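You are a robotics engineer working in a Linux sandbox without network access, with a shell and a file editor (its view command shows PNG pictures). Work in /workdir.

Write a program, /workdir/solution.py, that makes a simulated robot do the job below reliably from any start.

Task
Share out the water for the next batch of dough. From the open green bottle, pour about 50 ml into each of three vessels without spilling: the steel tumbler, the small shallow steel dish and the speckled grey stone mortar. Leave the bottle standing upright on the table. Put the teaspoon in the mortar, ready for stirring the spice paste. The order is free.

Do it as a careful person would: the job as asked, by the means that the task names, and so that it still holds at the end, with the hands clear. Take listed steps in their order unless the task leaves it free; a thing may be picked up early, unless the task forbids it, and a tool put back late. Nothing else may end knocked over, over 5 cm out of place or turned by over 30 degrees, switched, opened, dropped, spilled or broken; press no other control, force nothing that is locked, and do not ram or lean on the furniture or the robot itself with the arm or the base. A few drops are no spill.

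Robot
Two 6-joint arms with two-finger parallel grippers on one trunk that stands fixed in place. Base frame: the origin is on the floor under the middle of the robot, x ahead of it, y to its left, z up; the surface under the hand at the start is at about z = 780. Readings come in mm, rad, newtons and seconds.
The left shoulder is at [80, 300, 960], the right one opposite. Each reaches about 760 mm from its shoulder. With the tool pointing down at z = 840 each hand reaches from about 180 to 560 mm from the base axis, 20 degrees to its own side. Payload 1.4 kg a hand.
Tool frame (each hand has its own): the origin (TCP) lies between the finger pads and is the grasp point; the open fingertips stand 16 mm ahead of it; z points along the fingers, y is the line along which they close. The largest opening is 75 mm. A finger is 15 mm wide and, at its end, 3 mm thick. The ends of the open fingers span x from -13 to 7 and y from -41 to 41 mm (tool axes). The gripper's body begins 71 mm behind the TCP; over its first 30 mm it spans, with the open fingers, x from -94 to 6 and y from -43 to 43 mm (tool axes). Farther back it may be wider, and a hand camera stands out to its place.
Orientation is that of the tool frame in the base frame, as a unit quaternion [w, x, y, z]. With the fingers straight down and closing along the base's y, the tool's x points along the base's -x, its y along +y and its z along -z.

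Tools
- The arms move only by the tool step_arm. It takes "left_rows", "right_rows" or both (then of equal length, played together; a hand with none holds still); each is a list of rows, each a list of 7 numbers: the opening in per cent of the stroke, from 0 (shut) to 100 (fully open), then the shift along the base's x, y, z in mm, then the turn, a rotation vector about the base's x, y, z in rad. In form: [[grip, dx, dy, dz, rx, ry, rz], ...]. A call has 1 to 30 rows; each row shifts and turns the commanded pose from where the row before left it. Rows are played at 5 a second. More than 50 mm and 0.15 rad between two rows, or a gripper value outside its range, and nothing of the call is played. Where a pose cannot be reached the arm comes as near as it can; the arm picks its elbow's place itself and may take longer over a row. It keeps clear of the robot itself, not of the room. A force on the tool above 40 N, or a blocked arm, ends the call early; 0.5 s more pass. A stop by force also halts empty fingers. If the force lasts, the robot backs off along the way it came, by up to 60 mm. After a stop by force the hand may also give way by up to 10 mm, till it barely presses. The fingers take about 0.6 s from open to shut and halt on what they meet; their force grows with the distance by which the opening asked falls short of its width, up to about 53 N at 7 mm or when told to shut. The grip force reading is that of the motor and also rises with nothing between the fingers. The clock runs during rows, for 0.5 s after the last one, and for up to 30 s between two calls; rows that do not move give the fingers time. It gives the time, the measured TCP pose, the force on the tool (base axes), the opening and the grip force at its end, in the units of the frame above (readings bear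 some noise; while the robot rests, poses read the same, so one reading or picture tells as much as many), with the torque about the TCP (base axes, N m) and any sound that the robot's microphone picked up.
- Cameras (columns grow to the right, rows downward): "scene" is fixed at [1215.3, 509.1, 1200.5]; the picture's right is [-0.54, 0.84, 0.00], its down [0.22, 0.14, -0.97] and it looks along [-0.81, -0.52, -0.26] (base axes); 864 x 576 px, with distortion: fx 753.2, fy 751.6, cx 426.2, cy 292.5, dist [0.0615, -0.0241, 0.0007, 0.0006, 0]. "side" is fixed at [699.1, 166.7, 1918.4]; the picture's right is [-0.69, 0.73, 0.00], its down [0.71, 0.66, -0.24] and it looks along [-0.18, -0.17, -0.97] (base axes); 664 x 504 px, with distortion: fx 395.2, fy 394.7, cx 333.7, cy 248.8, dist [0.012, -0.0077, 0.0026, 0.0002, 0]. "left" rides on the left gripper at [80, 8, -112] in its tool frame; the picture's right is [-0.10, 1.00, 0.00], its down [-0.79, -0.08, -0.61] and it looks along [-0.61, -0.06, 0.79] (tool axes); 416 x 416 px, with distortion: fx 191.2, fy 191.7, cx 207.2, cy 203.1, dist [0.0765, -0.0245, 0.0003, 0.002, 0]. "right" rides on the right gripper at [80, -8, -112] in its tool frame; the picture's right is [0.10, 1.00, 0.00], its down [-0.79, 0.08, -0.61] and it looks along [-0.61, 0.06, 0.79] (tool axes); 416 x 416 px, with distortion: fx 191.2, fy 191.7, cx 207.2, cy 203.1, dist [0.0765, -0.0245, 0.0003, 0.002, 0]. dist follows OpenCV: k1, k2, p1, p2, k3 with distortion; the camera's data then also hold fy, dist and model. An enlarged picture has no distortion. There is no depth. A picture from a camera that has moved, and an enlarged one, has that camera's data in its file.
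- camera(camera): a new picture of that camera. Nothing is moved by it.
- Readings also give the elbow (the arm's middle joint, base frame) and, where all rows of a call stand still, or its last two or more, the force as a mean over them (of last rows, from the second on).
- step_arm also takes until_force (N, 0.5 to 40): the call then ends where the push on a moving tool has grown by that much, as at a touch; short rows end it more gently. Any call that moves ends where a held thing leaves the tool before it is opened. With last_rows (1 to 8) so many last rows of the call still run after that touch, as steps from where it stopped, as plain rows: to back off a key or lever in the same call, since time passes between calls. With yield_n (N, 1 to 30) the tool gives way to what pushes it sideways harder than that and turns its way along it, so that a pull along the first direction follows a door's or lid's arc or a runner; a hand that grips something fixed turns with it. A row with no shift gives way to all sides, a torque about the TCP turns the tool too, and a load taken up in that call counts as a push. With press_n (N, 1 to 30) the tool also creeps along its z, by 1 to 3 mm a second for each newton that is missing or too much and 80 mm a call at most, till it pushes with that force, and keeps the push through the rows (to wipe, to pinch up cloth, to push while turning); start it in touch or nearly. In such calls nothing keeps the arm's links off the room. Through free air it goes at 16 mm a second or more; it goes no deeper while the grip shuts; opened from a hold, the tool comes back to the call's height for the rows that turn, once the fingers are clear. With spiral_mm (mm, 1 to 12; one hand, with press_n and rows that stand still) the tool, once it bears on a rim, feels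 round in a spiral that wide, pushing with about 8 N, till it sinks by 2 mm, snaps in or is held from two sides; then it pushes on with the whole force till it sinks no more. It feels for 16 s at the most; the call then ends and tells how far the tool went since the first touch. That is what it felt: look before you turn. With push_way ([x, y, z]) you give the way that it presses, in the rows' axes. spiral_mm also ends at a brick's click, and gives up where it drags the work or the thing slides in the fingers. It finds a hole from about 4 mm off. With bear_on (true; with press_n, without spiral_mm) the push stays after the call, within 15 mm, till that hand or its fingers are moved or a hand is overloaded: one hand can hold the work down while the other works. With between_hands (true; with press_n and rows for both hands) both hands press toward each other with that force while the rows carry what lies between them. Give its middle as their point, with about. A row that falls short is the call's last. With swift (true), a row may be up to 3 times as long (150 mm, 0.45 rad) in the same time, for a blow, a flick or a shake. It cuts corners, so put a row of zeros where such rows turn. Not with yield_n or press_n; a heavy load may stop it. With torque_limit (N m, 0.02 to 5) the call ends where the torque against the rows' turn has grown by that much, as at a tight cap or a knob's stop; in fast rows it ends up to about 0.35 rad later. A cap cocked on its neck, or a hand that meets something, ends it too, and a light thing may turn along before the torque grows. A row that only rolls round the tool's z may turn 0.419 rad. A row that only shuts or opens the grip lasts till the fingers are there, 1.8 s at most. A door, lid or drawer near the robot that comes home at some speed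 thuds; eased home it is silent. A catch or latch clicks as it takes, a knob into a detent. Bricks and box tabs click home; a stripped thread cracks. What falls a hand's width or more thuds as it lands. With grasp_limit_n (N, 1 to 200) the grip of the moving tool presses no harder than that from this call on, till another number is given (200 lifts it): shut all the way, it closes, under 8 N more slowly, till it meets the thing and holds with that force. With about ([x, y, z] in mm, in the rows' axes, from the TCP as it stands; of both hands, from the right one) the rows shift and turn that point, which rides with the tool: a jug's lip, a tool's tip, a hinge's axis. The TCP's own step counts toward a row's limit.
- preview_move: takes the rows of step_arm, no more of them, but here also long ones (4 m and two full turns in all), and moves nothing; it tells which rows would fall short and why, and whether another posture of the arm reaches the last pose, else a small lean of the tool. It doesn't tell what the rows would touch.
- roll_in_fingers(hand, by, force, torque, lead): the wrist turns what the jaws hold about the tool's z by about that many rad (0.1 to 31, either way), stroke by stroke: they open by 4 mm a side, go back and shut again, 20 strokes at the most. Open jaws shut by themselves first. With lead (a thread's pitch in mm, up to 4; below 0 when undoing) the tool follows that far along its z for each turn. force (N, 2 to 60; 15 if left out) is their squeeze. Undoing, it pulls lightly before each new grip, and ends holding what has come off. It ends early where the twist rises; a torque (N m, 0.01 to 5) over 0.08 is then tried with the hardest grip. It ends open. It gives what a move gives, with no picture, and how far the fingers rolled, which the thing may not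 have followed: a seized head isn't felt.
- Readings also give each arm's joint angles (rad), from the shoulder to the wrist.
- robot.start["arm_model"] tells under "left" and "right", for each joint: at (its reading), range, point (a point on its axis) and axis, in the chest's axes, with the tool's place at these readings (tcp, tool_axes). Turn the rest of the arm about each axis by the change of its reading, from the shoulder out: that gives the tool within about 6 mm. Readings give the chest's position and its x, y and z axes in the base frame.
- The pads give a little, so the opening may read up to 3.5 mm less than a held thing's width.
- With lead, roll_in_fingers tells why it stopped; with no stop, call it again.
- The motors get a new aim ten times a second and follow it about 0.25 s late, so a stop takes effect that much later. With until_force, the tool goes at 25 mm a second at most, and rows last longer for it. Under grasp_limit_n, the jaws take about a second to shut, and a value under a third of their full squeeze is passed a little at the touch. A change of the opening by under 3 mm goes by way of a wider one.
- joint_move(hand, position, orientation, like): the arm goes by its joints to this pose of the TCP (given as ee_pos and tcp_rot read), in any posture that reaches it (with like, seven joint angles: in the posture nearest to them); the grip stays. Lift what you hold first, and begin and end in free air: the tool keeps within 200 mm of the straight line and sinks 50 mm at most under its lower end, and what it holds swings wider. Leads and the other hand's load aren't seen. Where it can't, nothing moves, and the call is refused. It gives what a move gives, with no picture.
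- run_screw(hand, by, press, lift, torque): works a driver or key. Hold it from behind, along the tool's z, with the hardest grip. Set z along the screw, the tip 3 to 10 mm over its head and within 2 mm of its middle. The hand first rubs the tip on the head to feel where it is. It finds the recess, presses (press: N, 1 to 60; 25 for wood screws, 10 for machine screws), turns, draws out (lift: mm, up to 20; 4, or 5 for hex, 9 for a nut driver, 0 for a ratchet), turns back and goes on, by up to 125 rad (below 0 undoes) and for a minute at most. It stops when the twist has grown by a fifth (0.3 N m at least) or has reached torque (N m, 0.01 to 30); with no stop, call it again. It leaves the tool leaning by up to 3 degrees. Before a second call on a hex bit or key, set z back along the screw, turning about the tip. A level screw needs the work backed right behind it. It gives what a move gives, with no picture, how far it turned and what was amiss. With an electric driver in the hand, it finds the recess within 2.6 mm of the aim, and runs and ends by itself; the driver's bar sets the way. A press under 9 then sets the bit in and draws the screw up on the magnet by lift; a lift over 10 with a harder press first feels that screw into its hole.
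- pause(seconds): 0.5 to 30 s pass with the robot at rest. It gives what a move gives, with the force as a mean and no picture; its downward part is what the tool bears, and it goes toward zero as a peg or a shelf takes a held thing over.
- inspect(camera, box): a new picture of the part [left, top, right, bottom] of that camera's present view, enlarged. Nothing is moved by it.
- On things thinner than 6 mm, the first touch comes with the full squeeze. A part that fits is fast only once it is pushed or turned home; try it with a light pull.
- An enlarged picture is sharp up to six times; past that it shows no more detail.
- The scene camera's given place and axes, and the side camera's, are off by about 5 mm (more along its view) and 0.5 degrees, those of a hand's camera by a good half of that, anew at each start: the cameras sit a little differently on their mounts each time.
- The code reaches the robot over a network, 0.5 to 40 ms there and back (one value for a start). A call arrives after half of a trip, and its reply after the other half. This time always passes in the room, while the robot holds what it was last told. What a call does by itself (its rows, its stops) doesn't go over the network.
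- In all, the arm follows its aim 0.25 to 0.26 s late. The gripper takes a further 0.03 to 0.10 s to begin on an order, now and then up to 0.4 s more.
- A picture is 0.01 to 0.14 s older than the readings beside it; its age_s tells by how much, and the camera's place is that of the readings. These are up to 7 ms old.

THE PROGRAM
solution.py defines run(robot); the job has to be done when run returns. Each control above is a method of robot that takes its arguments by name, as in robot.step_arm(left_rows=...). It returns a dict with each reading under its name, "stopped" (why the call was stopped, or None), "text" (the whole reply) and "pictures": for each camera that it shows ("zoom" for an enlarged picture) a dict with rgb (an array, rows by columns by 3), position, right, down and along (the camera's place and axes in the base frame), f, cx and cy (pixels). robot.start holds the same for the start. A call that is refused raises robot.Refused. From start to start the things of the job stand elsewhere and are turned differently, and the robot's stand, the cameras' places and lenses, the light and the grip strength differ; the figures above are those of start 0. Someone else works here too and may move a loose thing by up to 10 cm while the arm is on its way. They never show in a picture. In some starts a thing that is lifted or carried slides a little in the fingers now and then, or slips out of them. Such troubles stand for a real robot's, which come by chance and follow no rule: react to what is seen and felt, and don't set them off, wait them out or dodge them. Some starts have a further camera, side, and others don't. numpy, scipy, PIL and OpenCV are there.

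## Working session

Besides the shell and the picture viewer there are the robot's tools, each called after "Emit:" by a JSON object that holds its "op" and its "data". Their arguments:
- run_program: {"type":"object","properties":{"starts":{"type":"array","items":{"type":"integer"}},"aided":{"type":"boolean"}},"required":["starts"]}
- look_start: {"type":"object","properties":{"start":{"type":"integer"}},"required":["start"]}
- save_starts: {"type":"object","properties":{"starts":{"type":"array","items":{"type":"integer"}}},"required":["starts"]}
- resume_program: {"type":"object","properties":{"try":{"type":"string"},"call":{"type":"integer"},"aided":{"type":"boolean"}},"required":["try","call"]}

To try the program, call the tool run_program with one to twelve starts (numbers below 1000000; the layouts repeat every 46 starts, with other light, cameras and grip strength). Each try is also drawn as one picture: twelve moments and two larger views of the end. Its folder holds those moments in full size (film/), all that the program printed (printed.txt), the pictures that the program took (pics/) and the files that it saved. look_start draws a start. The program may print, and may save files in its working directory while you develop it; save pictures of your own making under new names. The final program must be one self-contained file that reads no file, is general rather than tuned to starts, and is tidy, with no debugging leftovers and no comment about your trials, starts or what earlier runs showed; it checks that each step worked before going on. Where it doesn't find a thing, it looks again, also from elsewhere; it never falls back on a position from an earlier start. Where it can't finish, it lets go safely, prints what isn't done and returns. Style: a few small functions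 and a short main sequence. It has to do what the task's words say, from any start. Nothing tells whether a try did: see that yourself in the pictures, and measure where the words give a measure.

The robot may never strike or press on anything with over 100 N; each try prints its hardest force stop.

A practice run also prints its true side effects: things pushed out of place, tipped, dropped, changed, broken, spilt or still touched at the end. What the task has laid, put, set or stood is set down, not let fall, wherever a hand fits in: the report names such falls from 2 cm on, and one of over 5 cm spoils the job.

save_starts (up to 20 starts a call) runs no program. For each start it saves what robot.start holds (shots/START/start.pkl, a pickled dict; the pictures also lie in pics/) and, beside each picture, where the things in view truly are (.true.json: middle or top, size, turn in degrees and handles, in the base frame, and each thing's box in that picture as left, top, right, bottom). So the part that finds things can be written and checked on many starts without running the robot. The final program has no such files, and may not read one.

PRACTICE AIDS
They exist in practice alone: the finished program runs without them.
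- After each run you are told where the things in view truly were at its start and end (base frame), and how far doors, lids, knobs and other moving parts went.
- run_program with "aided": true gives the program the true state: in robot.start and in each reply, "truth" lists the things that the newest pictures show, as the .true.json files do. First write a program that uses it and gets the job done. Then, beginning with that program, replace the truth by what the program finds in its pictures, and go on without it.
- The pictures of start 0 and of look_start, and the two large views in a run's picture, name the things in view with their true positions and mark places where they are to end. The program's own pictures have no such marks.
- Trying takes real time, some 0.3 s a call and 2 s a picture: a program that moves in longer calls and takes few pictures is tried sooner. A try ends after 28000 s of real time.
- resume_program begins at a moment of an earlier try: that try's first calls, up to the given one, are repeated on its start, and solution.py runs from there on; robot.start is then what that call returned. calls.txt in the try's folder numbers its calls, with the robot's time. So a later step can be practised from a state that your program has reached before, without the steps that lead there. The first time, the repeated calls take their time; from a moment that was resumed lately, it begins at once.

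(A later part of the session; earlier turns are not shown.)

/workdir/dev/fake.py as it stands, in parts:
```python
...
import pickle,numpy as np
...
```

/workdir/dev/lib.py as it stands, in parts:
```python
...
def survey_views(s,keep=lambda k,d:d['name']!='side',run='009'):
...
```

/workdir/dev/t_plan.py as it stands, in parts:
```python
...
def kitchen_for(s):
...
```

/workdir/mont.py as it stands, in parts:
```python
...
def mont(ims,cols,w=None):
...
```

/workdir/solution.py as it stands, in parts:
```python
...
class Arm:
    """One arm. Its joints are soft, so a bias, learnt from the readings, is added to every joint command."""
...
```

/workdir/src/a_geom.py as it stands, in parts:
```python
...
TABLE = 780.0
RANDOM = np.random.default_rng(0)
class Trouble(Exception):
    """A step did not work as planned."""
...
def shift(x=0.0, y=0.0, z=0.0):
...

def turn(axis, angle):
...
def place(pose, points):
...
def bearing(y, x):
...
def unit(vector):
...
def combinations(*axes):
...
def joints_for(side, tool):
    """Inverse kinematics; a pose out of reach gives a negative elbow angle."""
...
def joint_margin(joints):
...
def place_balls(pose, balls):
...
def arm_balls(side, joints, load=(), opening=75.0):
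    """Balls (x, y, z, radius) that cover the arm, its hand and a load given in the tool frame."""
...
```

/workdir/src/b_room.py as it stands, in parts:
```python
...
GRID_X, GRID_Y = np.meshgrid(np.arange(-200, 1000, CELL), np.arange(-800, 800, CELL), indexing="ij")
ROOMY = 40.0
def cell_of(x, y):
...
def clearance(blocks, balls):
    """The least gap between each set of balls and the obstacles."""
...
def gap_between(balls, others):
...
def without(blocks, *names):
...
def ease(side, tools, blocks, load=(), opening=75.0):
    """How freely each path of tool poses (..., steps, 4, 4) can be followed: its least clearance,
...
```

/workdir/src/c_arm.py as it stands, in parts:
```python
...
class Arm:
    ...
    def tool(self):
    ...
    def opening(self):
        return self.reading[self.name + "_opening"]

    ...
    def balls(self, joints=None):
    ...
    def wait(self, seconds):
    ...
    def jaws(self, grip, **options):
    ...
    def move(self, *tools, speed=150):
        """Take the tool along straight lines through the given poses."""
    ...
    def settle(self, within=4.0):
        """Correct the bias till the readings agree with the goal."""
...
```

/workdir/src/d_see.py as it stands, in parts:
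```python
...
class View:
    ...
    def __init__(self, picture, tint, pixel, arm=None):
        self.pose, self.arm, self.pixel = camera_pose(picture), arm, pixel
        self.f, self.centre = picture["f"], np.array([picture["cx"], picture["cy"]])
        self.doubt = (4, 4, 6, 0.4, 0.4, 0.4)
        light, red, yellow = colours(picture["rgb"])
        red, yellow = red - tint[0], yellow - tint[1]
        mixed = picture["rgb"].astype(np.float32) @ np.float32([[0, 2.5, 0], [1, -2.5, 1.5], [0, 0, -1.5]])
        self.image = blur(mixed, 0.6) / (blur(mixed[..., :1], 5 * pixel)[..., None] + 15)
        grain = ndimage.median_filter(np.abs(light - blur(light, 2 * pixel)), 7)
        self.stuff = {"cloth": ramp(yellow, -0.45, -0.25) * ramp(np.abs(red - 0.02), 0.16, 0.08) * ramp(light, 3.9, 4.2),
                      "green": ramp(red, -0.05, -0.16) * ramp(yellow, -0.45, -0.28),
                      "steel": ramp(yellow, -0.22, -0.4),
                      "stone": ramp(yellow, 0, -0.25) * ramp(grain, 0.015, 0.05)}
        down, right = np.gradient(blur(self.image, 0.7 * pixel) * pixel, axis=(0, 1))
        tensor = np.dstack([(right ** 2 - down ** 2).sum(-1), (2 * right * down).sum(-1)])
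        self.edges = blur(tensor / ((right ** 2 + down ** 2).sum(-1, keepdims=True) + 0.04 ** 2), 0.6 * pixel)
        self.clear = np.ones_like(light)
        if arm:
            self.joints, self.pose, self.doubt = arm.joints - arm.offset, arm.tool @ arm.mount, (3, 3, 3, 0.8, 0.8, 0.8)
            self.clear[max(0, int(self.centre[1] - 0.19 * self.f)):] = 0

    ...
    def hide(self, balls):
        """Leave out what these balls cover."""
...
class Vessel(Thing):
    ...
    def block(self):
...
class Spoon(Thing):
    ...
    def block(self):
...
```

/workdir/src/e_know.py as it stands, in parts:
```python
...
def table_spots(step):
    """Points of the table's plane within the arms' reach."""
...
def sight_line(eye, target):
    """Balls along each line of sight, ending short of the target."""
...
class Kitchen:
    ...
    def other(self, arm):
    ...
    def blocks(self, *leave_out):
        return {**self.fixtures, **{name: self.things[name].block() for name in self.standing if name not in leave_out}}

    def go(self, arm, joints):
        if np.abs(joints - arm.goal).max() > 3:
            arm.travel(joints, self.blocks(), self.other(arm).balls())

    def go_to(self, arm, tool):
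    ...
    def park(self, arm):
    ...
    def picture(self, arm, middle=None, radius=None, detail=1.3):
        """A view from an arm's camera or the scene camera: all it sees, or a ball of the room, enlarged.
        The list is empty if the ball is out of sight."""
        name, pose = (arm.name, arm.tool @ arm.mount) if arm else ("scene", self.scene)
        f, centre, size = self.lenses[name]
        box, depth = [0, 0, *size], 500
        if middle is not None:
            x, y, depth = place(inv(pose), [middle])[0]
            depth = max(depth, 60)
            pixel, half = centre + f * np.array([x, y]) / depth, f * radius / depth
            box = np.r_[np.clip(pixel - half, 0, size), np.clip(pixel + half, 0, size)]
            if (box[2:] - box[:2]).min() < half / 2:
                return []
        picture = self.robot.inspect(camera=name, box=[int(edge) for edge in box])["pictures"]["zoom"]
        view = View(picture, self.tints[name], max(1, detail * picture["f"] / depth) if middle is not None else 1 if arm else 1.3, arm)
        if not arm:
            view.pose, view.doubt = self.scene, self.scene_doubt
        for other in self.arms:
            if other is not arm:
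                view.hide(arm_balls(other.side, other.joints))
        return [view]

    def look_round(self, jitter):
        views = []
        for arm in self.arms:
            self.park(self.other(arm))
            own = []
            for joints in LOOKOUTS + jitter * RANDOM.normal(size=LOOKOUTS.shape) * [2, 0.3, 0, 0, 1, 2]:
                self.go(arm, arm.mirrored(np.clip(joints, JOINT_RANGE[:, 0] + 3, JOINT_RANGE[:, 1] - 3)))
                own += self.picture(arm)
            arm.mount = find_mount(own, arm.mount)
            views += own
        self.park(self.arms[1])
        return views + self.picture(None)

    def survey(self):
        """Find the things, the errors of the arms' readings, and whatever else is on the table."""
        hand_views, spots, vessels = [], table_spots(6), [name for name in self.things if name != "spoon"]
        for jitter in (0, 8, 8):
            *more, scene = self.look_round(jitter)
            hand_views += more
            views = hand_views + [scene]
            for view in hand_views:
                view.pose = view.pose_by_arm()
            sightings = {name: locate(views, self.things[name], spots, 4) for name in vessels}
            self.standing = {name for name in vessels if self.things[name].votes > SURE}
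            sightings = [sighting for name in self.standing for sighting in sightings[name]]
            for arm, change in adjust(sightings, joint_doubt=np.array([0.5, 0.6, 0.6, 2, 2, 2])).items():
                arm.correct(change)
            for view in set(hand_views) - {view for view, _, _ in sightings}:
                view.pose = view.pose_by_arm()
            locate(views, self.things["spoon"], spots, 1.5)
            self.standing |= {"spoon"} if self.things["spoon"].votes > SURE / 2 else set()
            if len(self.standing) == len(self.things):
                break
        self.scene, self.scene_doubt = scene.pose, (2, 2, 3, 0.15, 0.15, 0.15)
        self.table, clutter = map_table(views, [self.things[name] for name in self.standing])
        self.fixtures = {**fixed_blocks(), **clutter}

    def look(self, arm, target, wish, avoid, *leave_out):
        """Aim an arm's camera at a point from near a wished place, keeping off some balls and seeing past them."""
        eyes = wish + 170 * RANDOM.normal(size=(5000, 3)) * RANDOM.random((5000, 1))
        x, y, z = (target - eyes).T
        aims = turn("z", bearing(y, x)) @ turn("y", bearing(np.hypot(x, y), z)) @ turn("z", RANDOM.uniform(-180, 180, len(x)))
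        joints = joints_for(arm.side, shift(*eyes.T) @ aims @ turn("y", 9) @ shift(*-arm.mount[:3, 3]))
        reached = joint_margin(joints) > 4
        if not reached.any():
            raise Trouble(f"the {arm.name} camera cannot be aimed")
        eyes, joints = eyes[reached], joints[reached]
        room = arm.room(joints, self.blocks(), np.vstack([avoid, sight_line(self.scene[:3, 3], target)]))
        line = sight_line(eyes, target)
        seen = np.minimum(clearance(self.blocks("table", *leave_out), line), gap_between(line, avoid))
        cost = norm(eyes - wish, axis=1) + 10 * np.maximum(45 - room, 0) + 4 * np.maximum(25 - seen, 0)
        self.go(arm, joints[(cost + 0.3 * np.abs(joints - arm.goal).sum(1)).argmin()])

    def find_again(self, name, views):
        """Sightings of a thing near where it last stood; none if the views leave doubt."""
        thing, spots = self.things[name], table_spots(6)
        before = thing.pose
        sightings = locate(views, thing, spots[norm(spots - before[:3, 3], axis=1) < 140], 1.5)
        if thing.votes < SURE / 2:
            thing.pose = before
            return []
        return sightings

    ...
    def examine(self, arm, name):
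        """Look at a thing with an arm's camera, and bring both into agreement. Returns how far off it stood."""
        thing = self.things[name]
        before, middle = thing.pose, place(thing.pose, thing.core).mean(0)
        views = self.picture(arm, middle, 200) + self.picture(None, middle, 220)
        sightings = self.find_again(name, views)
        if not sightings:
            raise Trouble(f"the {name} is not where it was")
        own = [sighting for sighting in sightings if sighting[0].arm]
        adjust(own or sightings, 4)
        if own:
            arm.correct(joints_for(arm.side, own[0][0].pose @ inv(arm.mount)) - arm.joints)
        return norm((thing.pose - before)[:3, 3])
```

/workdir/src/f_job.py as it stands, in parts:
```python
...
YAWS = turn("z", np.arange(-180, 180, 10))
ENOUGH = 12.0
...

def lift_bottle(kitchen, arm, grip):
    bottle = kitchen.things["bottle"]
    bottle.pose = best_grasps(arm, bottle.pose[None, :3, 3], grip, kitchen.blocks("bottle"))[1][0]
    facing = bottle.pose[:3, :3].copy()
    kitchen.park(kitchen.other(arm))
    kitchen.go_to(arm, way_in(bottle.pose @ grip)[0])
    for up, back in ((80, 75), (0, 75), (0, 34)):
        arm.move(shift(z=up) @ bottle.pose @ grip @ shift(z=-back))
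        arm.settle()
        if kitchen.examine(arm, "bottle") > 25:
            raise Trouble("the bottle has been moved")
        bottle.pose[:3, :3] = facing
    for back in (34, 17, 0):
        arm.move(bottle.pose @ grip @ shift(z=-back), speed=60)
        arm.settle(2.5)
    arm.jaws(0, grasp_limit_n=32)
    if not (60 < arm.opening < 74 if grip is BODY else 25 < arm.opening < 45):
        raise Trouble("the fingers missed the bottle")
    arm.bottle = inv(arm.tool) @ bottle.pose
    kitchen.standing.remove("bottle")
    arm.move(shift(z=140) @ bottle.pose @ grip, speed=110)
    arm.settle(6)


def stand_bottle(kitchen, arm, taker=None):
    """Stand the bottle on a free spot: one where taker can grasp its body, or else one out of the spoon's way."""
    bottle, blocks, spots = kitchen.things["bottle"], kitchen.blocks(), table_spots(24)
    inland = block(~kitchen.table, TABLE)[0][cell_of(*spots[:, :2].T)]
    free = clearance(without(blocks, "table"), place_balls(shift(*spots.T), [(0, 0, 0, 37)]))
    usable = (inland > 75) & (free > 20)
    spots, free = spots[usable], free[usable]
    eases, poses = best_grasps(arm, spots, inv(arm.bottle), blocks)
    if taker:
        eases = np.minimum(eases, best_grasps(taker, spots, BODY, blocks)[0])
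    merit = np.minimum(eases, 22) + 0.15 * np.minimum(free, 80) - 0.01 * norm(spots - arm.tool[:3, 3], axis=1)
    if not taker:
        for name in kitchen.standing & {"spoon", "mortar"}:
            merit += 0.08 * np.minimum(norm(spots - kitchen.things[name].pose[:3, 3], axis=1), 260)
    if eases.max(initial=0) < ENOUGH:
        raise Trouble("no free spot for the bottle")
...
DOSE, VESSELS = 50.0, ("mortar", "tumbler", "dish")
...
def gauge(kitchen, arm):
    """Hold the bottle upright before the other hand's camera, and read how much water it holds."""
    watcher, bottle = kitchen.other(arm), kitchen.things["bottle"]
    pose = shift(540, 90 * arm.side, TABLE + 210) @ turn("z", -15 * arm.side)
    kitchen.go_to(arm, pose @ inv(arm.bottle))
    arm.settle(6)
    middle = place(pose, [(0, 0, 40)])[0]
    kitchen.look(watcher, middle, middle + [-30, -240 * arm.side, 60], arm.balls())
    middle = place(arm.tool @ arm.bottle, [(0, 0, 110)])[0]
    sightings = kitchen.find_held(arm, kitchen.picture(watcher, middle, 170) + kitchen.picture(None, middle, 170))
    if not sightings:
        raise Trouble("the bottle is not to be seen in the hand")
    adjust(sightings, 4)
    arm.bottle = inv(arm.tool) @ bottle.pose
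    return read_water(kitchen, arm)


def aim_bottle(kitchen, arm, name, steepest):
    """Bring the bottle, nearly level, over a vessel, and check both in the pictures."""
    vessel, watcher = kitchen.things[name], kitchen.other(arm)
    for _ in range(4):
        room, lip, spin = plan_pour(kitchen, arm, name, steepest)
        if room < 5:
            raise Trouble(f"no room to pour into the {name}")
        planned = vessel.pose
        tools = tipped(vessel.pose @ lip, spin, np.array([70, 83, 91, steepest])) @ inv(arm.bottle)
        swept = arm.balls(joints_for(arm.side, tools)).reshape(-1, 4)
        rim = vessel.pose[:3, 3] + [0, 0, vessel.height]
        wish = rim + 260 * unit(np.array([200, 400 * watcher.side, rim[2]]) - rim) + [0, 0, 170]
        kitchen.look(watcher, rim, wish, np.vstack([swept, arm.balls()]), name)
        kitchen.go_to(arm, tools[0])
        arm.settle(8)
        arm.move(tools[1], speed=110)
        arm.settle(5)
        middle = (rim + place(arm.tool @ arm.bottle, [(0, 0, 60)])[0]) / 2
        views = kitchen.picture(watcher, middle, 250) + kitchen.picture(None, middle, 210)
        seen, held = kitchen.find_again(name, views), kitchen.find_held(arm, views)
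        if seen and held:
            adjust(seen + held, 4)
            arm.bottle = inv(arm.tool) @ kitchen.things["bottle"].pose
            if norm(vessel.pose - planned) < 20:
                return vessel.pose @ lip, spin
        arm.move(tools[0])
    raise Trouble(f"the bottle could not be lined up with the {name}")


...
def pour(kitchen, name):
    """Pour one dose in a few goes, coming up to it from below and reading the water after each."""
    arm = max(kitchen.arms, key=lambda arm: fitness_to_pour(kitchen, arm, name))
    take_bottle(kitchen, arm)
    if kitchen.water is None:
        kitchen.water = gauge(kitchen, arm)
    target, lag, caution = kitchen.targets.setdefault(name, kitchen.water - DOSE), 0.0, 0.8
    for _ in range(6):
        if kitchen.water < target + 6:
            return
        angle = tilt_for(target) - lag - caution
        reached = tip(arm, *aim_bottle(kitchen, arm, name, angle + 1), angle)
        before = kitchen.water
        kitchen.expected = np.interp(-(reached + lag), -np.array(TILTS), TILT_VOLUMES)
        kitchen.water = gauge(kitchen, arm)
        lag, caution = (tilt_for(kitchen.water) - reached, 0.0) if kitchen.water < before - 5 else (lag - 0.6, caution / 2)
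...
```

```bash
cd /workdir && cat > src/g_spoon.py <<'E'


# ---------------------------------------------------------------- the teaspoon

PINCH, TIGHT = 30.0, 7.0


def spoon_grips():
    """Tool poses in the spoon's frame, with the fingertips on the table beside the handle: as they reach it, as they
    hold it (a spoon met at an angle swings into line when the fingers shut), and how awkward each is."""
    along, facing, lean, skew = combinations((-90, -55), (0, 180), (-46, -38, -28, -15, 0, 14, 26), (0, -30, 30))
    finger = turn("y", 180 + lean) @ shift(-3, 0, -15.5)
    return (shift(along) @ turn("z", facing + skew) @ finger, shift(along) @ turn("z", facing) @ finger,
            0.06 * np.abs(lean - 10) + 0.25 * np.abs(skew))


REACHES, HOLDS, AWKWARD = spoon_grips()


def pick_eases(arm, tools, blocks):
    """The ease of coming down to each tool pose; the fingertips are meant to touch the table."""
    blocks, tools = {**blocks, "table": block(GRID_X > -1e3, TABLE - 22)}, tools[..., None, :, :]
    return np.minimum(ease(arm.side, shift(z=80) @ tools, blocks), ease(arm.side, tools, blocks, opening=PINCH))


def way_to_rest(tools):
    return np.stack([shift(z=95) @ tools, tools, shift(z=25) @ tools @ shift(z=-35)], -3)


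def best_rests(kitchen, arm, holds):
    """For each hold, the best way to lean the spoon into the mortar: its ease, and the spoon's pose in the mortar's frame."""
    heading, slope, roll = combinations(np.arange(0, 360, 10), (44, 52, 62, 75), (-50, -25, 0, 25, 50))
    rests = turn("z", heading) @ shift(np.interp(slope, (44, 62), (18, 0)), 0, 28) @ turn("y", slope) @ turn("x", roll) @ shift(-23, 0, -9)
    eases = ease(arm.side, way_to_rest(kitchen.things["mortar"].pose @ rests @ holds[:, None]), kitchen.blocks("spoon"), opening=PINCH)
    best = (np.minimum(eases, 14) - 0.12 * np.abs(slope - 50) - 0.05 * np.abs(roll)).argmax(1)
    return eases[range(len(best)), best], rests[best]


def best_pick(kitchen, limits):
    """The best arm and grip for the spoon where it lies, given a further limit on the ease of each: (ease, arm, grip)."""
    tools = kitchen.things["spoon"].pose @ REACHES
    eases = np.minimum([pick_eases(arm, tools, kitchen.blocks("spoon")) for arm in kitchen.arms], limits)
    arm, grip = np.unravel_index((np.minimum(eases, 14) - AWKWARD + 20 * (eases >= TIGHT)).argmax(), eases.shape)
    return eases[arm, grip], kitchen.arms[arm], grip


def touch_table(arm, tool):
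    """Come down on a pose at which the fingertips touch the table, and rest there lightly."""
    arm.move(shift(z=14) @ tool, speed=90)
    arm.settle(2.5)
    for depth in (6, 11, 16):
        arm.move(shift(z=-depth) @ tool, speed=30)
        if arm.tool[2, 3] > tool[2, 3] - depth + 6:
            break


def lift_spoon(kitchen, arm, grip):
    spoon = kitchen.things["spoon"]
    kitchen.park(kitchen.other(arm))
    kitchen.go_to(arm, shift(z=80) @ spoon.pose @ REACHES[grip])
    for _ in range(2):
        arm.move(shift(z=80) @ spoon.pose @ REACHES[grip])
        arm.settle()
        if kitchen.examine(arm, "spoon") > 25:
            raise Trouble("the spoon has been moved")
    arm.jaws(PINCH / 0.75)
    touch_table(arm, spoon.pose @ REACHES[grip])
    arm.jaws(0, grasp_limit_n=35)
    kitchen.standing.remove("spoon")
    arm.move(shift(z=90) @ spoon.pose @ REACHES[grip], speed=90)
    if not 1.5 < arm.opening < 14:
        raise Trouble("the fingers missed the spoon")
    arm.spoon = inv(HOLDS[grip])


def lay_spoon_handy(kitchen, limits):
    """Move the spoon to a free spot, turned so that it can go from there into the mortar."""
    room, arm, grip = best_pick(kitchen, ROOMY)
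    if room < 3:
        raise Trouble("no hand can get at the spoon")
    blocks, spots = kitchen.blocks("spoon"), kitchen.free_spots(36, 12, "spoon")[0]
    poses = (shift(*spots.T)[:, None] @ YAWS[::2] @ shift(47)).reshape(-1, 4, 4)
    eases = np.minimum(pick_eases(arm, poses @ HOLDS[grip], blocks), clearance(without(blocks, "table"), place_balls(poses, SPOON_BALLS)))
    poses, eases = poses[eases > ENOUGH][:1500], eases[eases > ENOUGH][:1500]
    onward = np.max([np.minimum(pick_eases(taker, poses[:, None] @ REACHES[limit > TIGHT], blocks), limit[limit > TIGHT]
                                - AWKWARD[limit > TIGHT]).max(1, initial=0) for taker, limit in zip(kitchen.arms, limits)], 0)
    if onward.max(initial=0) < 3:
        raise Trouble("no handy spot for the spoon")
    pose = poses[(np.minimum(np.minimum(eases, onward), 18) - 0.01 * norm(poses - kitchen.things["spoon"].pose, axis=(1, 2))).argmax()]
    lift_spoon(kitchen, arm, grip)
    kitchen.go_to(arm, shift(z=80) @ pose @ HOLDS[grip])
    touch_table(arm, pose @ HOLDS[grip])
    arm.spoon, kitchen.things["spoon"].pose = None, pose
    kitchen.standing.add("spoon")
    arm.jaws(PINCH / 0.75)
    arm.move(shift(z=80) @ pose @ HOLDS[grip], speed=90)
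    arm.jaws(100)


def put_spoon(kitchen):
    kitchen.need("spoon", "mortar")
    mortar, limits = kitchen.things["mortar"], [best_rests(kitchen, arm, HOLDS)[0] for arm in kitchen.arms]
    if best_pick(kitchen, limits)[0] < TIGHT:
        lay_spoon_handy(kitchen, limits)
    room, arm, grip = best_pick(kitchen, limits)
    if room < 0:
        raise Trouble("no way to get the spoon into the mortar")
    lift_spoon(kitchen, arm, grip)
    for _ in range(3):
        planned, rest = mortar.pose, best_rests(kitchen, arm, HOLDS[[grip]])[1][0]
        tools = way_to_rest(mortar.pose @ rest @ HOLDS[grip])
        kitchen.watch(arm, "mortar", tools)
        kitchen.go_to(arm, tools[0])
        arm.settle()
        if kitchen.examine(kitchen.other(arm), "mortar") < 20:
            break
    above, down, away = way_to_rest(mortar.pose @ rest @ HOLDS[grip])
    arm.move(above, shift(z=20) @ down, speed=90)
    arm.settle(3)
    arm.move(down, speed=40)
    arm.spoon = None
    arm.jaws(PINCH / 0.75)
    arm.move(away, shift(z=80) @ away, speed=90)
    arm.jaws(100)
    check_spoon(kitchen, arm)


# ---------------------------------------------------------------- the job

def rise(arm):
    """Take the hand up from its starting place, to where nothing on the table reaches."""
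    up = shift(z=95) @ arm.tool
    arm.move(up, shift(*up[:2, 3], 1095) @ turn("y", 140))


def back_off(arm):
    """After trouble: note a load that was lost, and bring an empty hand up into free air."""
    arm.wait(0.5)
    if arm.opening < (1.5 if arm.bottle is None else 20):
        arm.bottle = arm.spoon = None
    if arm.bottle is None and arm.spoon is None:
        arm.jaws(100)
        if arm.tool[2, 3] < TABLE + 280:
            back = arm.tool @ shift(z=-60)
            arm.move(back, shift(z=70) @ back, speed=90)


def leave_bottle(kitchen):
    for arm in kitchen.arms:
        if arm.bottle is not None:
            stand_bottle(kitchen, arm)
    kitchen.need("bottle")


def attempt(kitchen, name, step, *details):
    for _ in range(4):
        try:
            step(kitchen, *details)
            kitchen.done.add(name)
            return
        except (Trouble, kitchen.robot.Refused) as trouble:
            print(f"{name}: {trouble}")
            for arm in kitchen.arms:
                back_off(arm)
    print(f"Not done: {name}")


def run(robot):
    kitchen = Kitchen(robot)
    for arm in kitchen.arms:
        rise(arm)
    for name in VESSELS:
        attempt(kitchen, name, pour, name)
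    attempt(kitchen, "bottle", leave_bottle)
    attempt(kitchen, "spoon", put_spoon)
    for arm in kitchen.arms:
        kitchen.park(arm)
E
python3 - <<'E'
p='src/e_know.py'; s=open(p).read()
s=s.replace('''    def go(self, arm, joints):''','''    def free_spots(self, step, radius, *leave_out):
        """Spots well in from the table's edge with room for something round, and how much room is to spare."""
        spots = table_spots(step)
        inland = block(~self.table, TABLE)[0][cell_of(*spots[:, :2].T)]
        spare = clearance(self.blocks("table", *leave_out), place_balls(shift(*spots.T), [(0, 0, 0, radius)]))
        usable = (inland > 85) & (spare > 20)
        return spots[usable], spare[usable]

    def go(self, arm, joints):''')
s=s.replace('''        return {**self.fixtures, **{name: self.things[name].block() for name in self.standing if name not in leave_out}}''','''        return without({**self.fixtures, **{name: self.things[name].block() for name in self.standing}}, *leave_out)''')
s=s.replace('''        for other in self.arms:
            if other is not arm:
                view.hide(arm_balls(other.side, other.joints))
''','''        for each in self.arms:
            view.hide(arm_balls(each.side, each.joints, opening=each.opening) * [1, 1, 1, 1.25 if each is arm else 1])
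''')
s=s.replace('''        for arm in self.arms:
            self.park(self.other(arm))
            own = []
''','''        for arm in self.arms:
            if arm.bottle is not None or arm.spoon is not None:
                continue
            self.park(self.other(arm))
            own = []
''')
s=s.replace('''        hand_views, spots, vessels = [], table_spots(6), [name for name in self.things if name != "spoon"]
        for jitter in (0, 8, 8):''','''        vessels = ["tumbler", "dish", "mortar"] + ["bottle"] * all(arm.bottle is None for arm in self.arms)
        hand_views, spots = [], table_spots(6)
        for jitter in (0, 8, 8):''')
s=s.replace('''    def survey(self):
        """Find the things, the errors of the arms' readings, and whatever else is on the table."""
''','''    def need(self, *names):
        """Make sure that the places of these things are known."""
        if not self.standing >= set(names):
            self.survey(set(names))
        if not self.standing >= set(names):
            raise Trouble("cannot find the " + " and the ".join(set(names) - self.standing))

    def survey(self, needed):
        """Find the things, the errors of the arms' readings, and whatever else is on the table."""
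''')
s=s.replace("if len(self.standing) == len(self.things):","if self.standing >= needed:")
s=s.replace('''    def find_again(self''','''    def watch(self, arm, name, tools):
        """Aim the other arm's camera at a vessel where this arm is about to work, passing through these poses."""
        watcher, vessel = self.other(arm), self.things[name]
        rim = vessel.pose[:3, 3] + [0, 0, vessel.height]
        wish = rim + 260 * unit(np.array([200, 400 * watcher.side, rim[2]]) - rim) + [0, 0, 170]
        self.look(watcher, rim, wish, np.vstack([*arm.balls(joints_for(arm.side, tools)), arm.balls()]), name)

    def find_again(self''')
s=s.replace('''        if not sightings:
            raise Trouble(f"the {name} is not where it was")
''','''        if not sightings:
            self.standing.remove(name)
            raise Trouble(f"the {name} is not where it was")
''')
open(p,'w').write(s)
p='src/d_see.py'; s=open(p).read()
s=s.replace("int(self.centre[1] - 0.19 * self.f)","int(self.centre[1] + 0.27 * self.f)")
open(p,'w').write(s)
p='src/f_job.py'; s=open(p).read()
s=s.replace('''    bottle, blocks, spots = kitchen.things["bottle"], kitchen.blocks(), table_spots(24)
    inland = block(~kitchen.table, TABLE)[0][cell_of(*spots[:, :2].T)]
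    free = clearance(without(blocks, "table"), place_balls(shift(*spots.T), [(0, 0, 0, 37)]))
    usable = (inland > 75) & (free > 20)
    spots, free = spots[usable], free[usable]
''','''    bottle, blocks, (spots, free) = kitchen.things["bottle"], kitchen.blocks(), kitchen.free_spots(24, 37)
''')
s=s.replace('''        swept = arm.balls(joints_for(arm.side, tools)).reshape(-1, 4)
        rim = vessel.pose[:3, 3] + [0, 0, vessel.height]
        wish = rim + 260 * unit(np.array([200, 400 * watcher.side, rim[2]]) - rim) + [0, 0, 170]
        kitchen.look(watcher, rim, wish, np.vstack([swept, arm.balls()]), name)
''','''        kitchen.watch(arm, name, tools)
''')
s=s.replace("middle = (rim + place(arm.tool @ arm.bottle, [(0, 0, 60)])[0]) / 2","middle = (place(vessel.pose, vessel.core).mean(0) + place(arm.tool @ arm.bottle, [(0, 0, 40)])[0]) / 2")
s=s.replace('''    arm = max(kitchen.arms, key=lambda arm: fitness''','''    kitchen.need(name, *["bottle"] * all(arm.bottle is None for arm in kitchen.arms))
    arm = max(kitchen.arms, key=lambda arm: fitness''')
open(p,'w').write(s)
E
cat > dev/t_mask.py <<'E'
from lib import *
ims=[]
for s in (0,7,9):
    views,arms=survey_views(s)
    for v in (views[1],views[5]):
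        a=v.arm; v.hide(arm_balls(a.side,v.joints)*[1,1,1,1.25]); im=v.rgb[...,::-1].copy(); im[...,2]=np.where(v.clear>0,im[...,2],np.clip(im[...,2]+80.,0,255)); ims.append(im)
cv2.imwrite('/workdir/v/a.png',mont(ims,3))
E
cd dev; python3 t_mask.py
```

```text
(no output)
```

View /workdir/v/a.png

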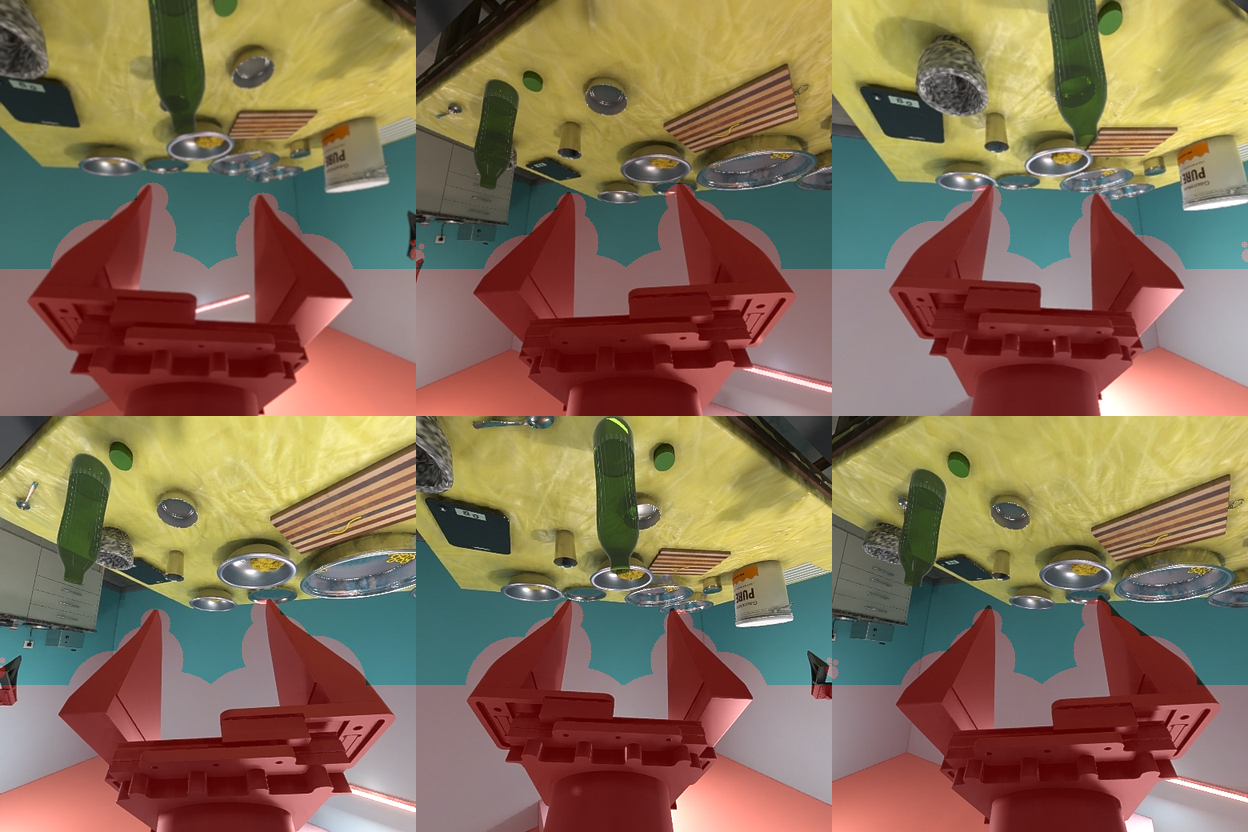

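```bash
cd /workdir/dev && sed -i 's/opening=each.opening) \* \[1, 1, 1, 1.25 if each is arm else 1\])/opening=each.opening) + [0, 0, 0, 4 * (each is arm)])/' ../src/e_know.py && cat > t_dry.py <<'E'
import lib, t_plan
from t_plan import *
G=lib.__dict__
class F2(Fake):
    def step_arm(s,left_rows=None,right_rows=None,**kw):
        super().step_arm(left_rows,right_rows)
        for h,rows in(('left',left_rows),('right',right_rows)):
            if rows:
                g=rows[-1][0]
                if g>0: s.r[h+'_opening']=g*.75
                elif 'grasp_limit_n' in kw: z=s.r[h+'_ee_pos'][2]-780; s.r[h+'_opening']=6 if z<50 else 70 if z<200 else 32
                a=[a for a in K.arms if a.name==h][0]; a.reading=s.r
                b=a.balls(); s.low=min(s.low,gap_between(b,K.other(a).balls())); s.n+=1
        s.r['stopped']=None
        return s.r
t_plan.Fake=F2
Kitchen.picture=lambda *a,**k:[]
Kitchen.examine=lambda *a:0.
Kitchen.find_again=lambda *a:[1]
def fh(self,arm,views): self.things['bottle'].pose=arm.tool@arm.bottle; return [1]
Kitchen.find_held=fh
G['adjust']=lambda *a,**k:{}
G['read_water']=lambda k,a:getattr(k,'expected',175)
G['check_spoon']=lambda *a:None
log=[]
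for n in('lift_bottle','stand_bottle','lift_spoon','lay_spoon_handy'):
    def wrap(f,n):
        def g(k,*a):
            r=f(k,*a); log.append(n.replace('_bottle','')+(':'+a[0].name[0] if n!='lay_spoon_handy' else '')+('N' if n=='lift_bottle' and a[1] is NECK else '')+(str(k.things['bottle'].pose[:2,3].astype(int)) if n=='stand_bottle' else '')); return r
        return g
    G[n]=wrap(G[n],n)
for s in [int(x) for x in sys.argv[1:]] or range(36):
    K=kitchen_for(s); K.robot.low=999; K.robot.n=0; t0=time.time(); log.clear()
    G['Kitchen']=lambda r:K
    G['run'](K.robot); print(s,f'sim {K.robot.t:.0f}s calls {K.robot.n} cpu {time.time()-t0:.0f} gap {K.robot.low:.0f}',*log,flush=True)
E
timeout 550 python3 t_dry.py 0 1 2 3 17
```

```text
0 sim 217s calls 107 cpu 15 gap 33 lift:rN stand:r[ 415 -256] lift:r stand:r[608 -16] lift_spoon:r
1 sim 201s calls 93 cpu 12 gap 45 lift:l stand:l[488 176] lift_spoon:r
spoon: no free way for the right arm
spoon: no free way for the right arm
spoon: no free way for the right arm
spoon: no free way for the right arm
Not done: spoonTraceback (most recent call last):
  File "/workdir/dev/t_dry.py", line 35, in <module>
    G['run'](K.robot); print(s,f'sim {K.robot.t:.0f}s calls {K.robot.n} cpu {time.time()-t0:.0f} gap {K.robot.low:.0f}',*log,flush=True)
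    ~~~~~~~~^^^^^^^^^
  File "/workdir/src/g_spoon.py", line 177, in run
    kitchen.park(arm)
    ~~~~~~~~~~~~^^^^^
  File "/workdir/src/e_know.py", line 55, in park
    self.go(arm, arm.mirrored(PARK))
    ~~~~~~~^^^^^^^^^^^^^^^^^^^^^^^^^
  File "/workdir/src/e_know.py", line 49, in go
    arm.travel(joints, self.blocks(), self.other(arm).balls())
    ~~~~~~~~~~^^^^^^^^^^^^^^^^^^^^^^^^^^^^^^^^^^^^^^^^^^^^^^^^
  File "/workdir/src/c_arm.py", line 123, in travel
    raise Trouble(f"no free way for the {self.name} arm")
lib.Trouble: no free way for the right arm
```

```bash
cd /workdir/dev && cat > t_dbg.py <<'E'
import sys; sys.argv=['x']; src=open('t_dry.py').read().split('for s in [int')[0]; exec(src)
K=kitchen_for(2); K.robot.low=999; K.robot.n=0
for a in K.arms: rise(a); K.park(a)
K.standing.remove('bottle')
tr=Arm.travel
def t2(self,goal,blocks,others):
    print(self.name,self.goal,'->',goal,self.room(np.array([self.goal,goal]),blocks,others),self.tools(goal)[:3,3]); tr(self,goal,blocks,others)
Arm.travel=t2
put_spoon(K)
E
python3 t_dbg.py 2>&1 | tail -22
```

```text
right [-35. -25.  75.  70.   0.   0.] -> [ -9.23  54.45  44.55  37.64 -17.17 -17.36] [83.7 25.8] [ 673.9  -362.69  872.93]
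right [ -9.23  54.01  43.07  39.56 -17.17 -17.36] -> [ 47.34  24.18  95.47  19.26 -22.84 -24.  ] [28.73 57.26] [343.81  78.95 872.93]
right [ 47.34  24.18  95.47  19.26 -22.84 -24.  ] -> [ 55.32  57.45  28.51  80.35  -6.2  -23.94] [71.25 72.18] [351.27 121.25 875.75]
left [ 35. -25.  75.  70.   0.   0.] -> [-12.7   23.51  72.81  25.99  47.74  71.52] [83.7  24.86] [ 577.5    85.98 1046.58]
right [ 55.32  57.9   25.38  83.03  -6.2  -23.94] -> [-5.09 70.54 17.41  2.04 14.91  0.  ] [24.86 32.37] [ 809.09 -409.67 1012.82]
```

```bash
cd /workdir && python3 - <<'E'
p='src/e_know.py'; s=open(p).read()
a=s.index("    def look(self"); b=s.index("    def find_again")
s=s[:a]+'''    def watch(self, arm, tools, target, wish, *leave_out):
        """Aim the other arm's camera, from near a wished place, at a point where this arm is about to work,
        leaving room for its way through the given tool poses."""
        watcher, work = self.other(arm), joints_for(arm.side, tools)
        eyes = wish + 170 * RANDOM.normal(size=(5000, 3)) * RANDOM.random((5000, 1))
        x, y, z = (target - eyes).T
        aims = turn("z", bearing(y, x)) @ turn("y", bearing(np.hypot(x, y), z)) @ turn("z", RANDOM.uniform(-180, 180, len(x)))
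        joints = joints_for(watcher.side, shift(*eyes.T) @ aims @ turn("y", 9) @ shift(*-watcher.mount[:3, 3]))
        reached = joint_margin(joints) > 4
        if not reached.any():
            raise Trouble(f"the {watcher.name} camera cannot be aimed")
        eyes, joints, line = eyes[reached], joints[reached], sight_line(eyes[reached], target)
        way = arm.balls(np.vstack([np.linspace(arm.goal, work[0], 8), work]))
        room = watcher.room(joints, self.blocks(), np.vstack([*way, sight_line(self.scene[:3, 3], target)]))
        seen = np.minimum(clearance(self.blocks("table", *leave_out), line), gap_between(line, arm_balls(arm.side, work[:2])))
        cost = norm(eyes - wish, axis=1) + 10 * np.maximum(45 - room, 0) + 4 * np.maximum(25 - seen, 0)
        self.go(watcher, joints[(cost + 0.3 * np.abs(joints - watcher.goal).sum(1)).argmin()])

    def watch_vessel(self, arm, tools, name):
        rim = self.things[name].pose[:3, 3] + [0, 0, self.things[name].height]
        self.watch(arm, tools, rim, rim + 260 * unit(np.array([200, -400 * arm.side, rim[2]]) - rim) + [0, 0, 170], name)

'''+s[b:]
open(p,'w').write(s)
p='src/f_job.py'; s=open(p).read()
s=s.replace("kitchen.watch(arm, name, tools)","kitchen.watch_vessel(arm, tools, name)")
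s=s.replace('''    kitchen.go_to(arm, pose @ inv(arm.bottle))
    arm.settle(6)
    middle = place(pose, [(0, 0, 40)])[0]
    kitchen.look(watcher, middle, middle + [-30, -240 * arm.side, 60], arm.balls())
''','''    tool, water = pose @ inv(arm.bottle), place(pose, [(0, 0, 40)])[0]
    kitchen.watch(arm, tool[None], water, water + [-30, -240 * arm.side, 60])
    kitchen.go_to(arm, tool)
    arm.settle(6)
''')
open(p,'w').write(s)
p='src/g_spoon.py'; s=open(p).read()
a=s.index("def put_spoon"); b=s.index("# ---------------------------------------------------------------- the job")
s=s[:a]+'''def take_spoon(kitchen):
    kitchen.need("spoon", "mortar")
    limits = [best_rests(kitchen, arm, HOLDS)[0] for arm in kitchen.arms]
    if best_pick(kitchen, limits)[0] < TIGHT:
        lay_spoon_handy(kitchen, limits)
    room, arm, grip = best_pick(kitchen, limits)
    if room < 0:
        raise Trouble("no way to get the spoon into the mortar")
    lift_spoon(kitchen, arm, grip)
    return arm


def put_spoon(kitchen):
    arm = next((arm for arm in kitchen.arms if arm.spoon is not None), None) or take_spoon(kitchen)
    kitchen.need("mortar")
    mortar, hold = kitchen.things["mortar"], inv(arm.spoon)
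    rest = best_rests(kitchen, arm, hold[None])[1][0]
    tools = way_to_rest(mortar.pose @ rest @ hold)
    kitchen.watch_vessel(arm, tools, "mortar")
    kitchen.go_to(arm, tools[0])
    if kitchen.examine(kitchen.other(arm), "mortar") > 20:
        raise Trouble("the mortar has been moved")
    above, down, away = way_to_rest(mortar.pose @ rest @ hold)
    for tool in (above, shift(z=20) @ down):
        arm.move(tool, speed=90)
        arm.settle(3)
    arm.move(down, speed=40)
    arm.spoon = None
    arm.jaws(PINCH / 0.75)
    arm.move(away, shift(z=80) @ away, speed=90)
    arm.jaws(100)
    check_spoon(kitchen, arm)


'''+s[b:]
s=s.replace('''def attempt(kitchen, name, step, *details):
    for _ in range(4):
        try:
            step(kitchen, *details)
            kitchen.done.add(name)
            return
        except (Trouble, kitchen.robot.Refused) as trouble:
            print(f"{name}: {trouble}")
            for arm in kitchen.arms:
                back_off(arm)
    print(f"Not done: {name}")
''','''def clear_hands(kitchen):
    for arm in kitchen.arms:
        kitchen.park(arm)


def attempt(kitchen, name, step, *details):
    for tries in range(4):
        try:
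            for arm in kitchen.arms if tries else ():
                back_off(arm)
            step(kitchen, *details)
            kitchen.done.add(name)
            return
        except (Trouble, kitchen.robot.Refused) as trouble:
            print(f"{name}: {trouble}")
    print(f"Not done: {name}")
''')
s=s.replace('''    for arm in kitchen.arms:
        kitchen.park(arm)
''' + "", '''    for arm in kitchen.arms:
        kitchen.park(arm)
''')
s=s[:s.rindex("    for arm in kitchen.arms:\n        kitchen.park(arm)")]+'    attempt(kitchen, "clear hands", clear_hands)\n'
open(p,'w').write(s)
E
cd dev; (timeout 570 python3 t_dry.py $(seq 0 17) > /tmp/d0.txt 2>&1 &) ; timeout 570 python3 t_dry.py $(seq 18 35) > /tmp/d1.txt 2>&1; sleep 15; cat /tmp/d0.txt /tmp/d1.txt
```

```text
0 sim 212s calls 108 cpu 12 gap 47 lift:rN stand:r[ 415 -256] lift:r stand:r[608 -16] lift_spoon:r
1 sim 192s calls 93 cpu 14 gap 46 lift:l stand:l[487 176] lift_spoon:r
spoon: no free way for the left arm
spoon: no free way for the left arm
spoon: no free way for the left arm
spoon: no free way for the left arm
Not done: spoon
2 sim 203s calls 104 cpu 15 gap 43 lift:r stand:r[559 104] lift_spoon:r lay_spoon_handy lift_spoon:r
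3 sim 200s calls 92 cpu 15 gap 44 lift:r stand:r[464 -88] lift_spoon:r
mortar: no free way for the left arm
4 sim 224s calls 110 cpu 17 gap 40 lift:rN stand:r[ 415 -184] lift:r stand:r[535 -88] lift_spoon:r
5 sim 193s calls 92 cpu 16 gap 36 lift:r stand:r[ 703 -160] lift_spoon:r
6 sim 192s calls 92 cpu 19 gap 44 lift:r stand:r[536 -87] lift_spoon:r
7 sim 206s calls 93 cpu 16 gap -2 lift:l stand:l[440 152] lift_spoon:r
8 sim 183s calls 92 cpu 13 gap 47 lift:r stand:r[536 -88] lift_spoon:r
9 sim 196s calls 92 cpu 15 gap 45 lift:r stand:r[487 175] lift_spoon:r
10 sim 206s calls 94 cpu 15 gap -2 lift:l stand:l[439 200] lift_spoon:r
mortar: no free way for the left arm
11 sim 206s calls 95 cpu 17 gap 38 lift:r stand:r[ 752 -160] lift_spoon:r
12 sim 194s calls 92 cpu 12 gap 42 lift:r stand:r[ 584 -111] lift_spoon:r
13 sim 211s calls 108 cpu 15 gap 44 lift:rN stand:r[ 487 -207] lift:r stand:r[ 632 -135] lift_spoon:r
14 sim 189s calls 92 cpu 12 gap 46 lift:r stand:r[535 -40] lift_spoon:r
15 sim 186s calls 92 cpu 13 gap 44 lift:r stand:r[ 560 -183] lift_spoon:r
16 sim 192s calls 92 cpu 14 gap 43 lift:r stand:r[655 -87] lift_spoon:r
17 sim 210s calls 109 cpu 11 gap 45 lift:lN stand:l[416 175] lift:l stand:l[560 248] lift_spoon:r
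18 sim 200s calls 94 cpu 12 gap 46 lift:l stand:l[655   7] lift_spoon:r
spoon: no free way for the left arm
19 sim 192s calls 93 cpu 17 gap 27 lift:r stand:r[ 656 -136] lift_spoon:r
mortar: no free way for the left arm
mortar: no free way for the left arm
20 sim 209s calls 94 cpu 13 gap 47 lift:r stand:r[704   8] lift_spoon:r
mortar: no free way for the left arm
21 sim 199s calls 93 cpu 19 gap 41 lift:r stand:r[ 728 -160] lift_spoon:r
22 sim 191s calls 93 cpu 15 gap 44 lift:r stand:r[583 -63] lift_spoon:r
23 sim 209s calls 108 cpu 15 gap 45 lift:rN stand:r[ 463 -111] lift:r stand:r[536 -64] lift_spoon:r
24 sim 211s calls 108 cpu 20 gap 41 lift:rN stand:r[ 367 -184] lift:r stand:r[ 679 -135] lift_spoon:r
25 sim 186s calls 92 cpu 21 gap 45 lift:r stand:r[511 128] lift_spoon:r
mortar: no free way for the left arm
mortar: no free way for the left arm
mortar: no free way for the left arm
26 sim 258s calls 116 cpu 23 gap 43 lift:r stand:r[560  31] lift_spoon:r
27 sim 199s calls 93 cpu 17 gap 37 lift:r stand:r[ 752 -159] lift_spoon:r
28 sim 216s calls 108 cpu 15 gap 43 lift:rN stand:r[ 488 -279] lift:r stand:r[ 656 -159] lift_spoon:r
29 sim 200s calls 92 cpu 12 gap 46 lift:r stand:r[536 -87] lift_spoon:r
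30 sim 191s calls 92 cpu 13 gap 44 lift:r stand:r[ 511 -111] lift_spoon:r
31 sim 194s calls 92 cpu 13 gap 42 lift:r stand:r[607 -87] lift_spoon:r
32 sim 184s calls 92 cpu 15 gap 33 lift:r stand:r[536 -15] lift_spoon:r
33 sim 198s calls 92 cpu 15 gap 44 lift:r stand:r[ 680 -159] lift_spoon:r
34 sim 193s calls 93 cpu 13 gap 47 lift:r stand:r[536 -39] lift_spoon:r
mortar: no free way for the left arm
mortar: no free way for the left arm
mortar: no free way for the left arm
mortar: no free way for the left arm
Not done: mortar
35 sim 163s calls 85 cpu 15 gap 35 lift:r stand:r[ 583 -208] lift_spoon:r
```

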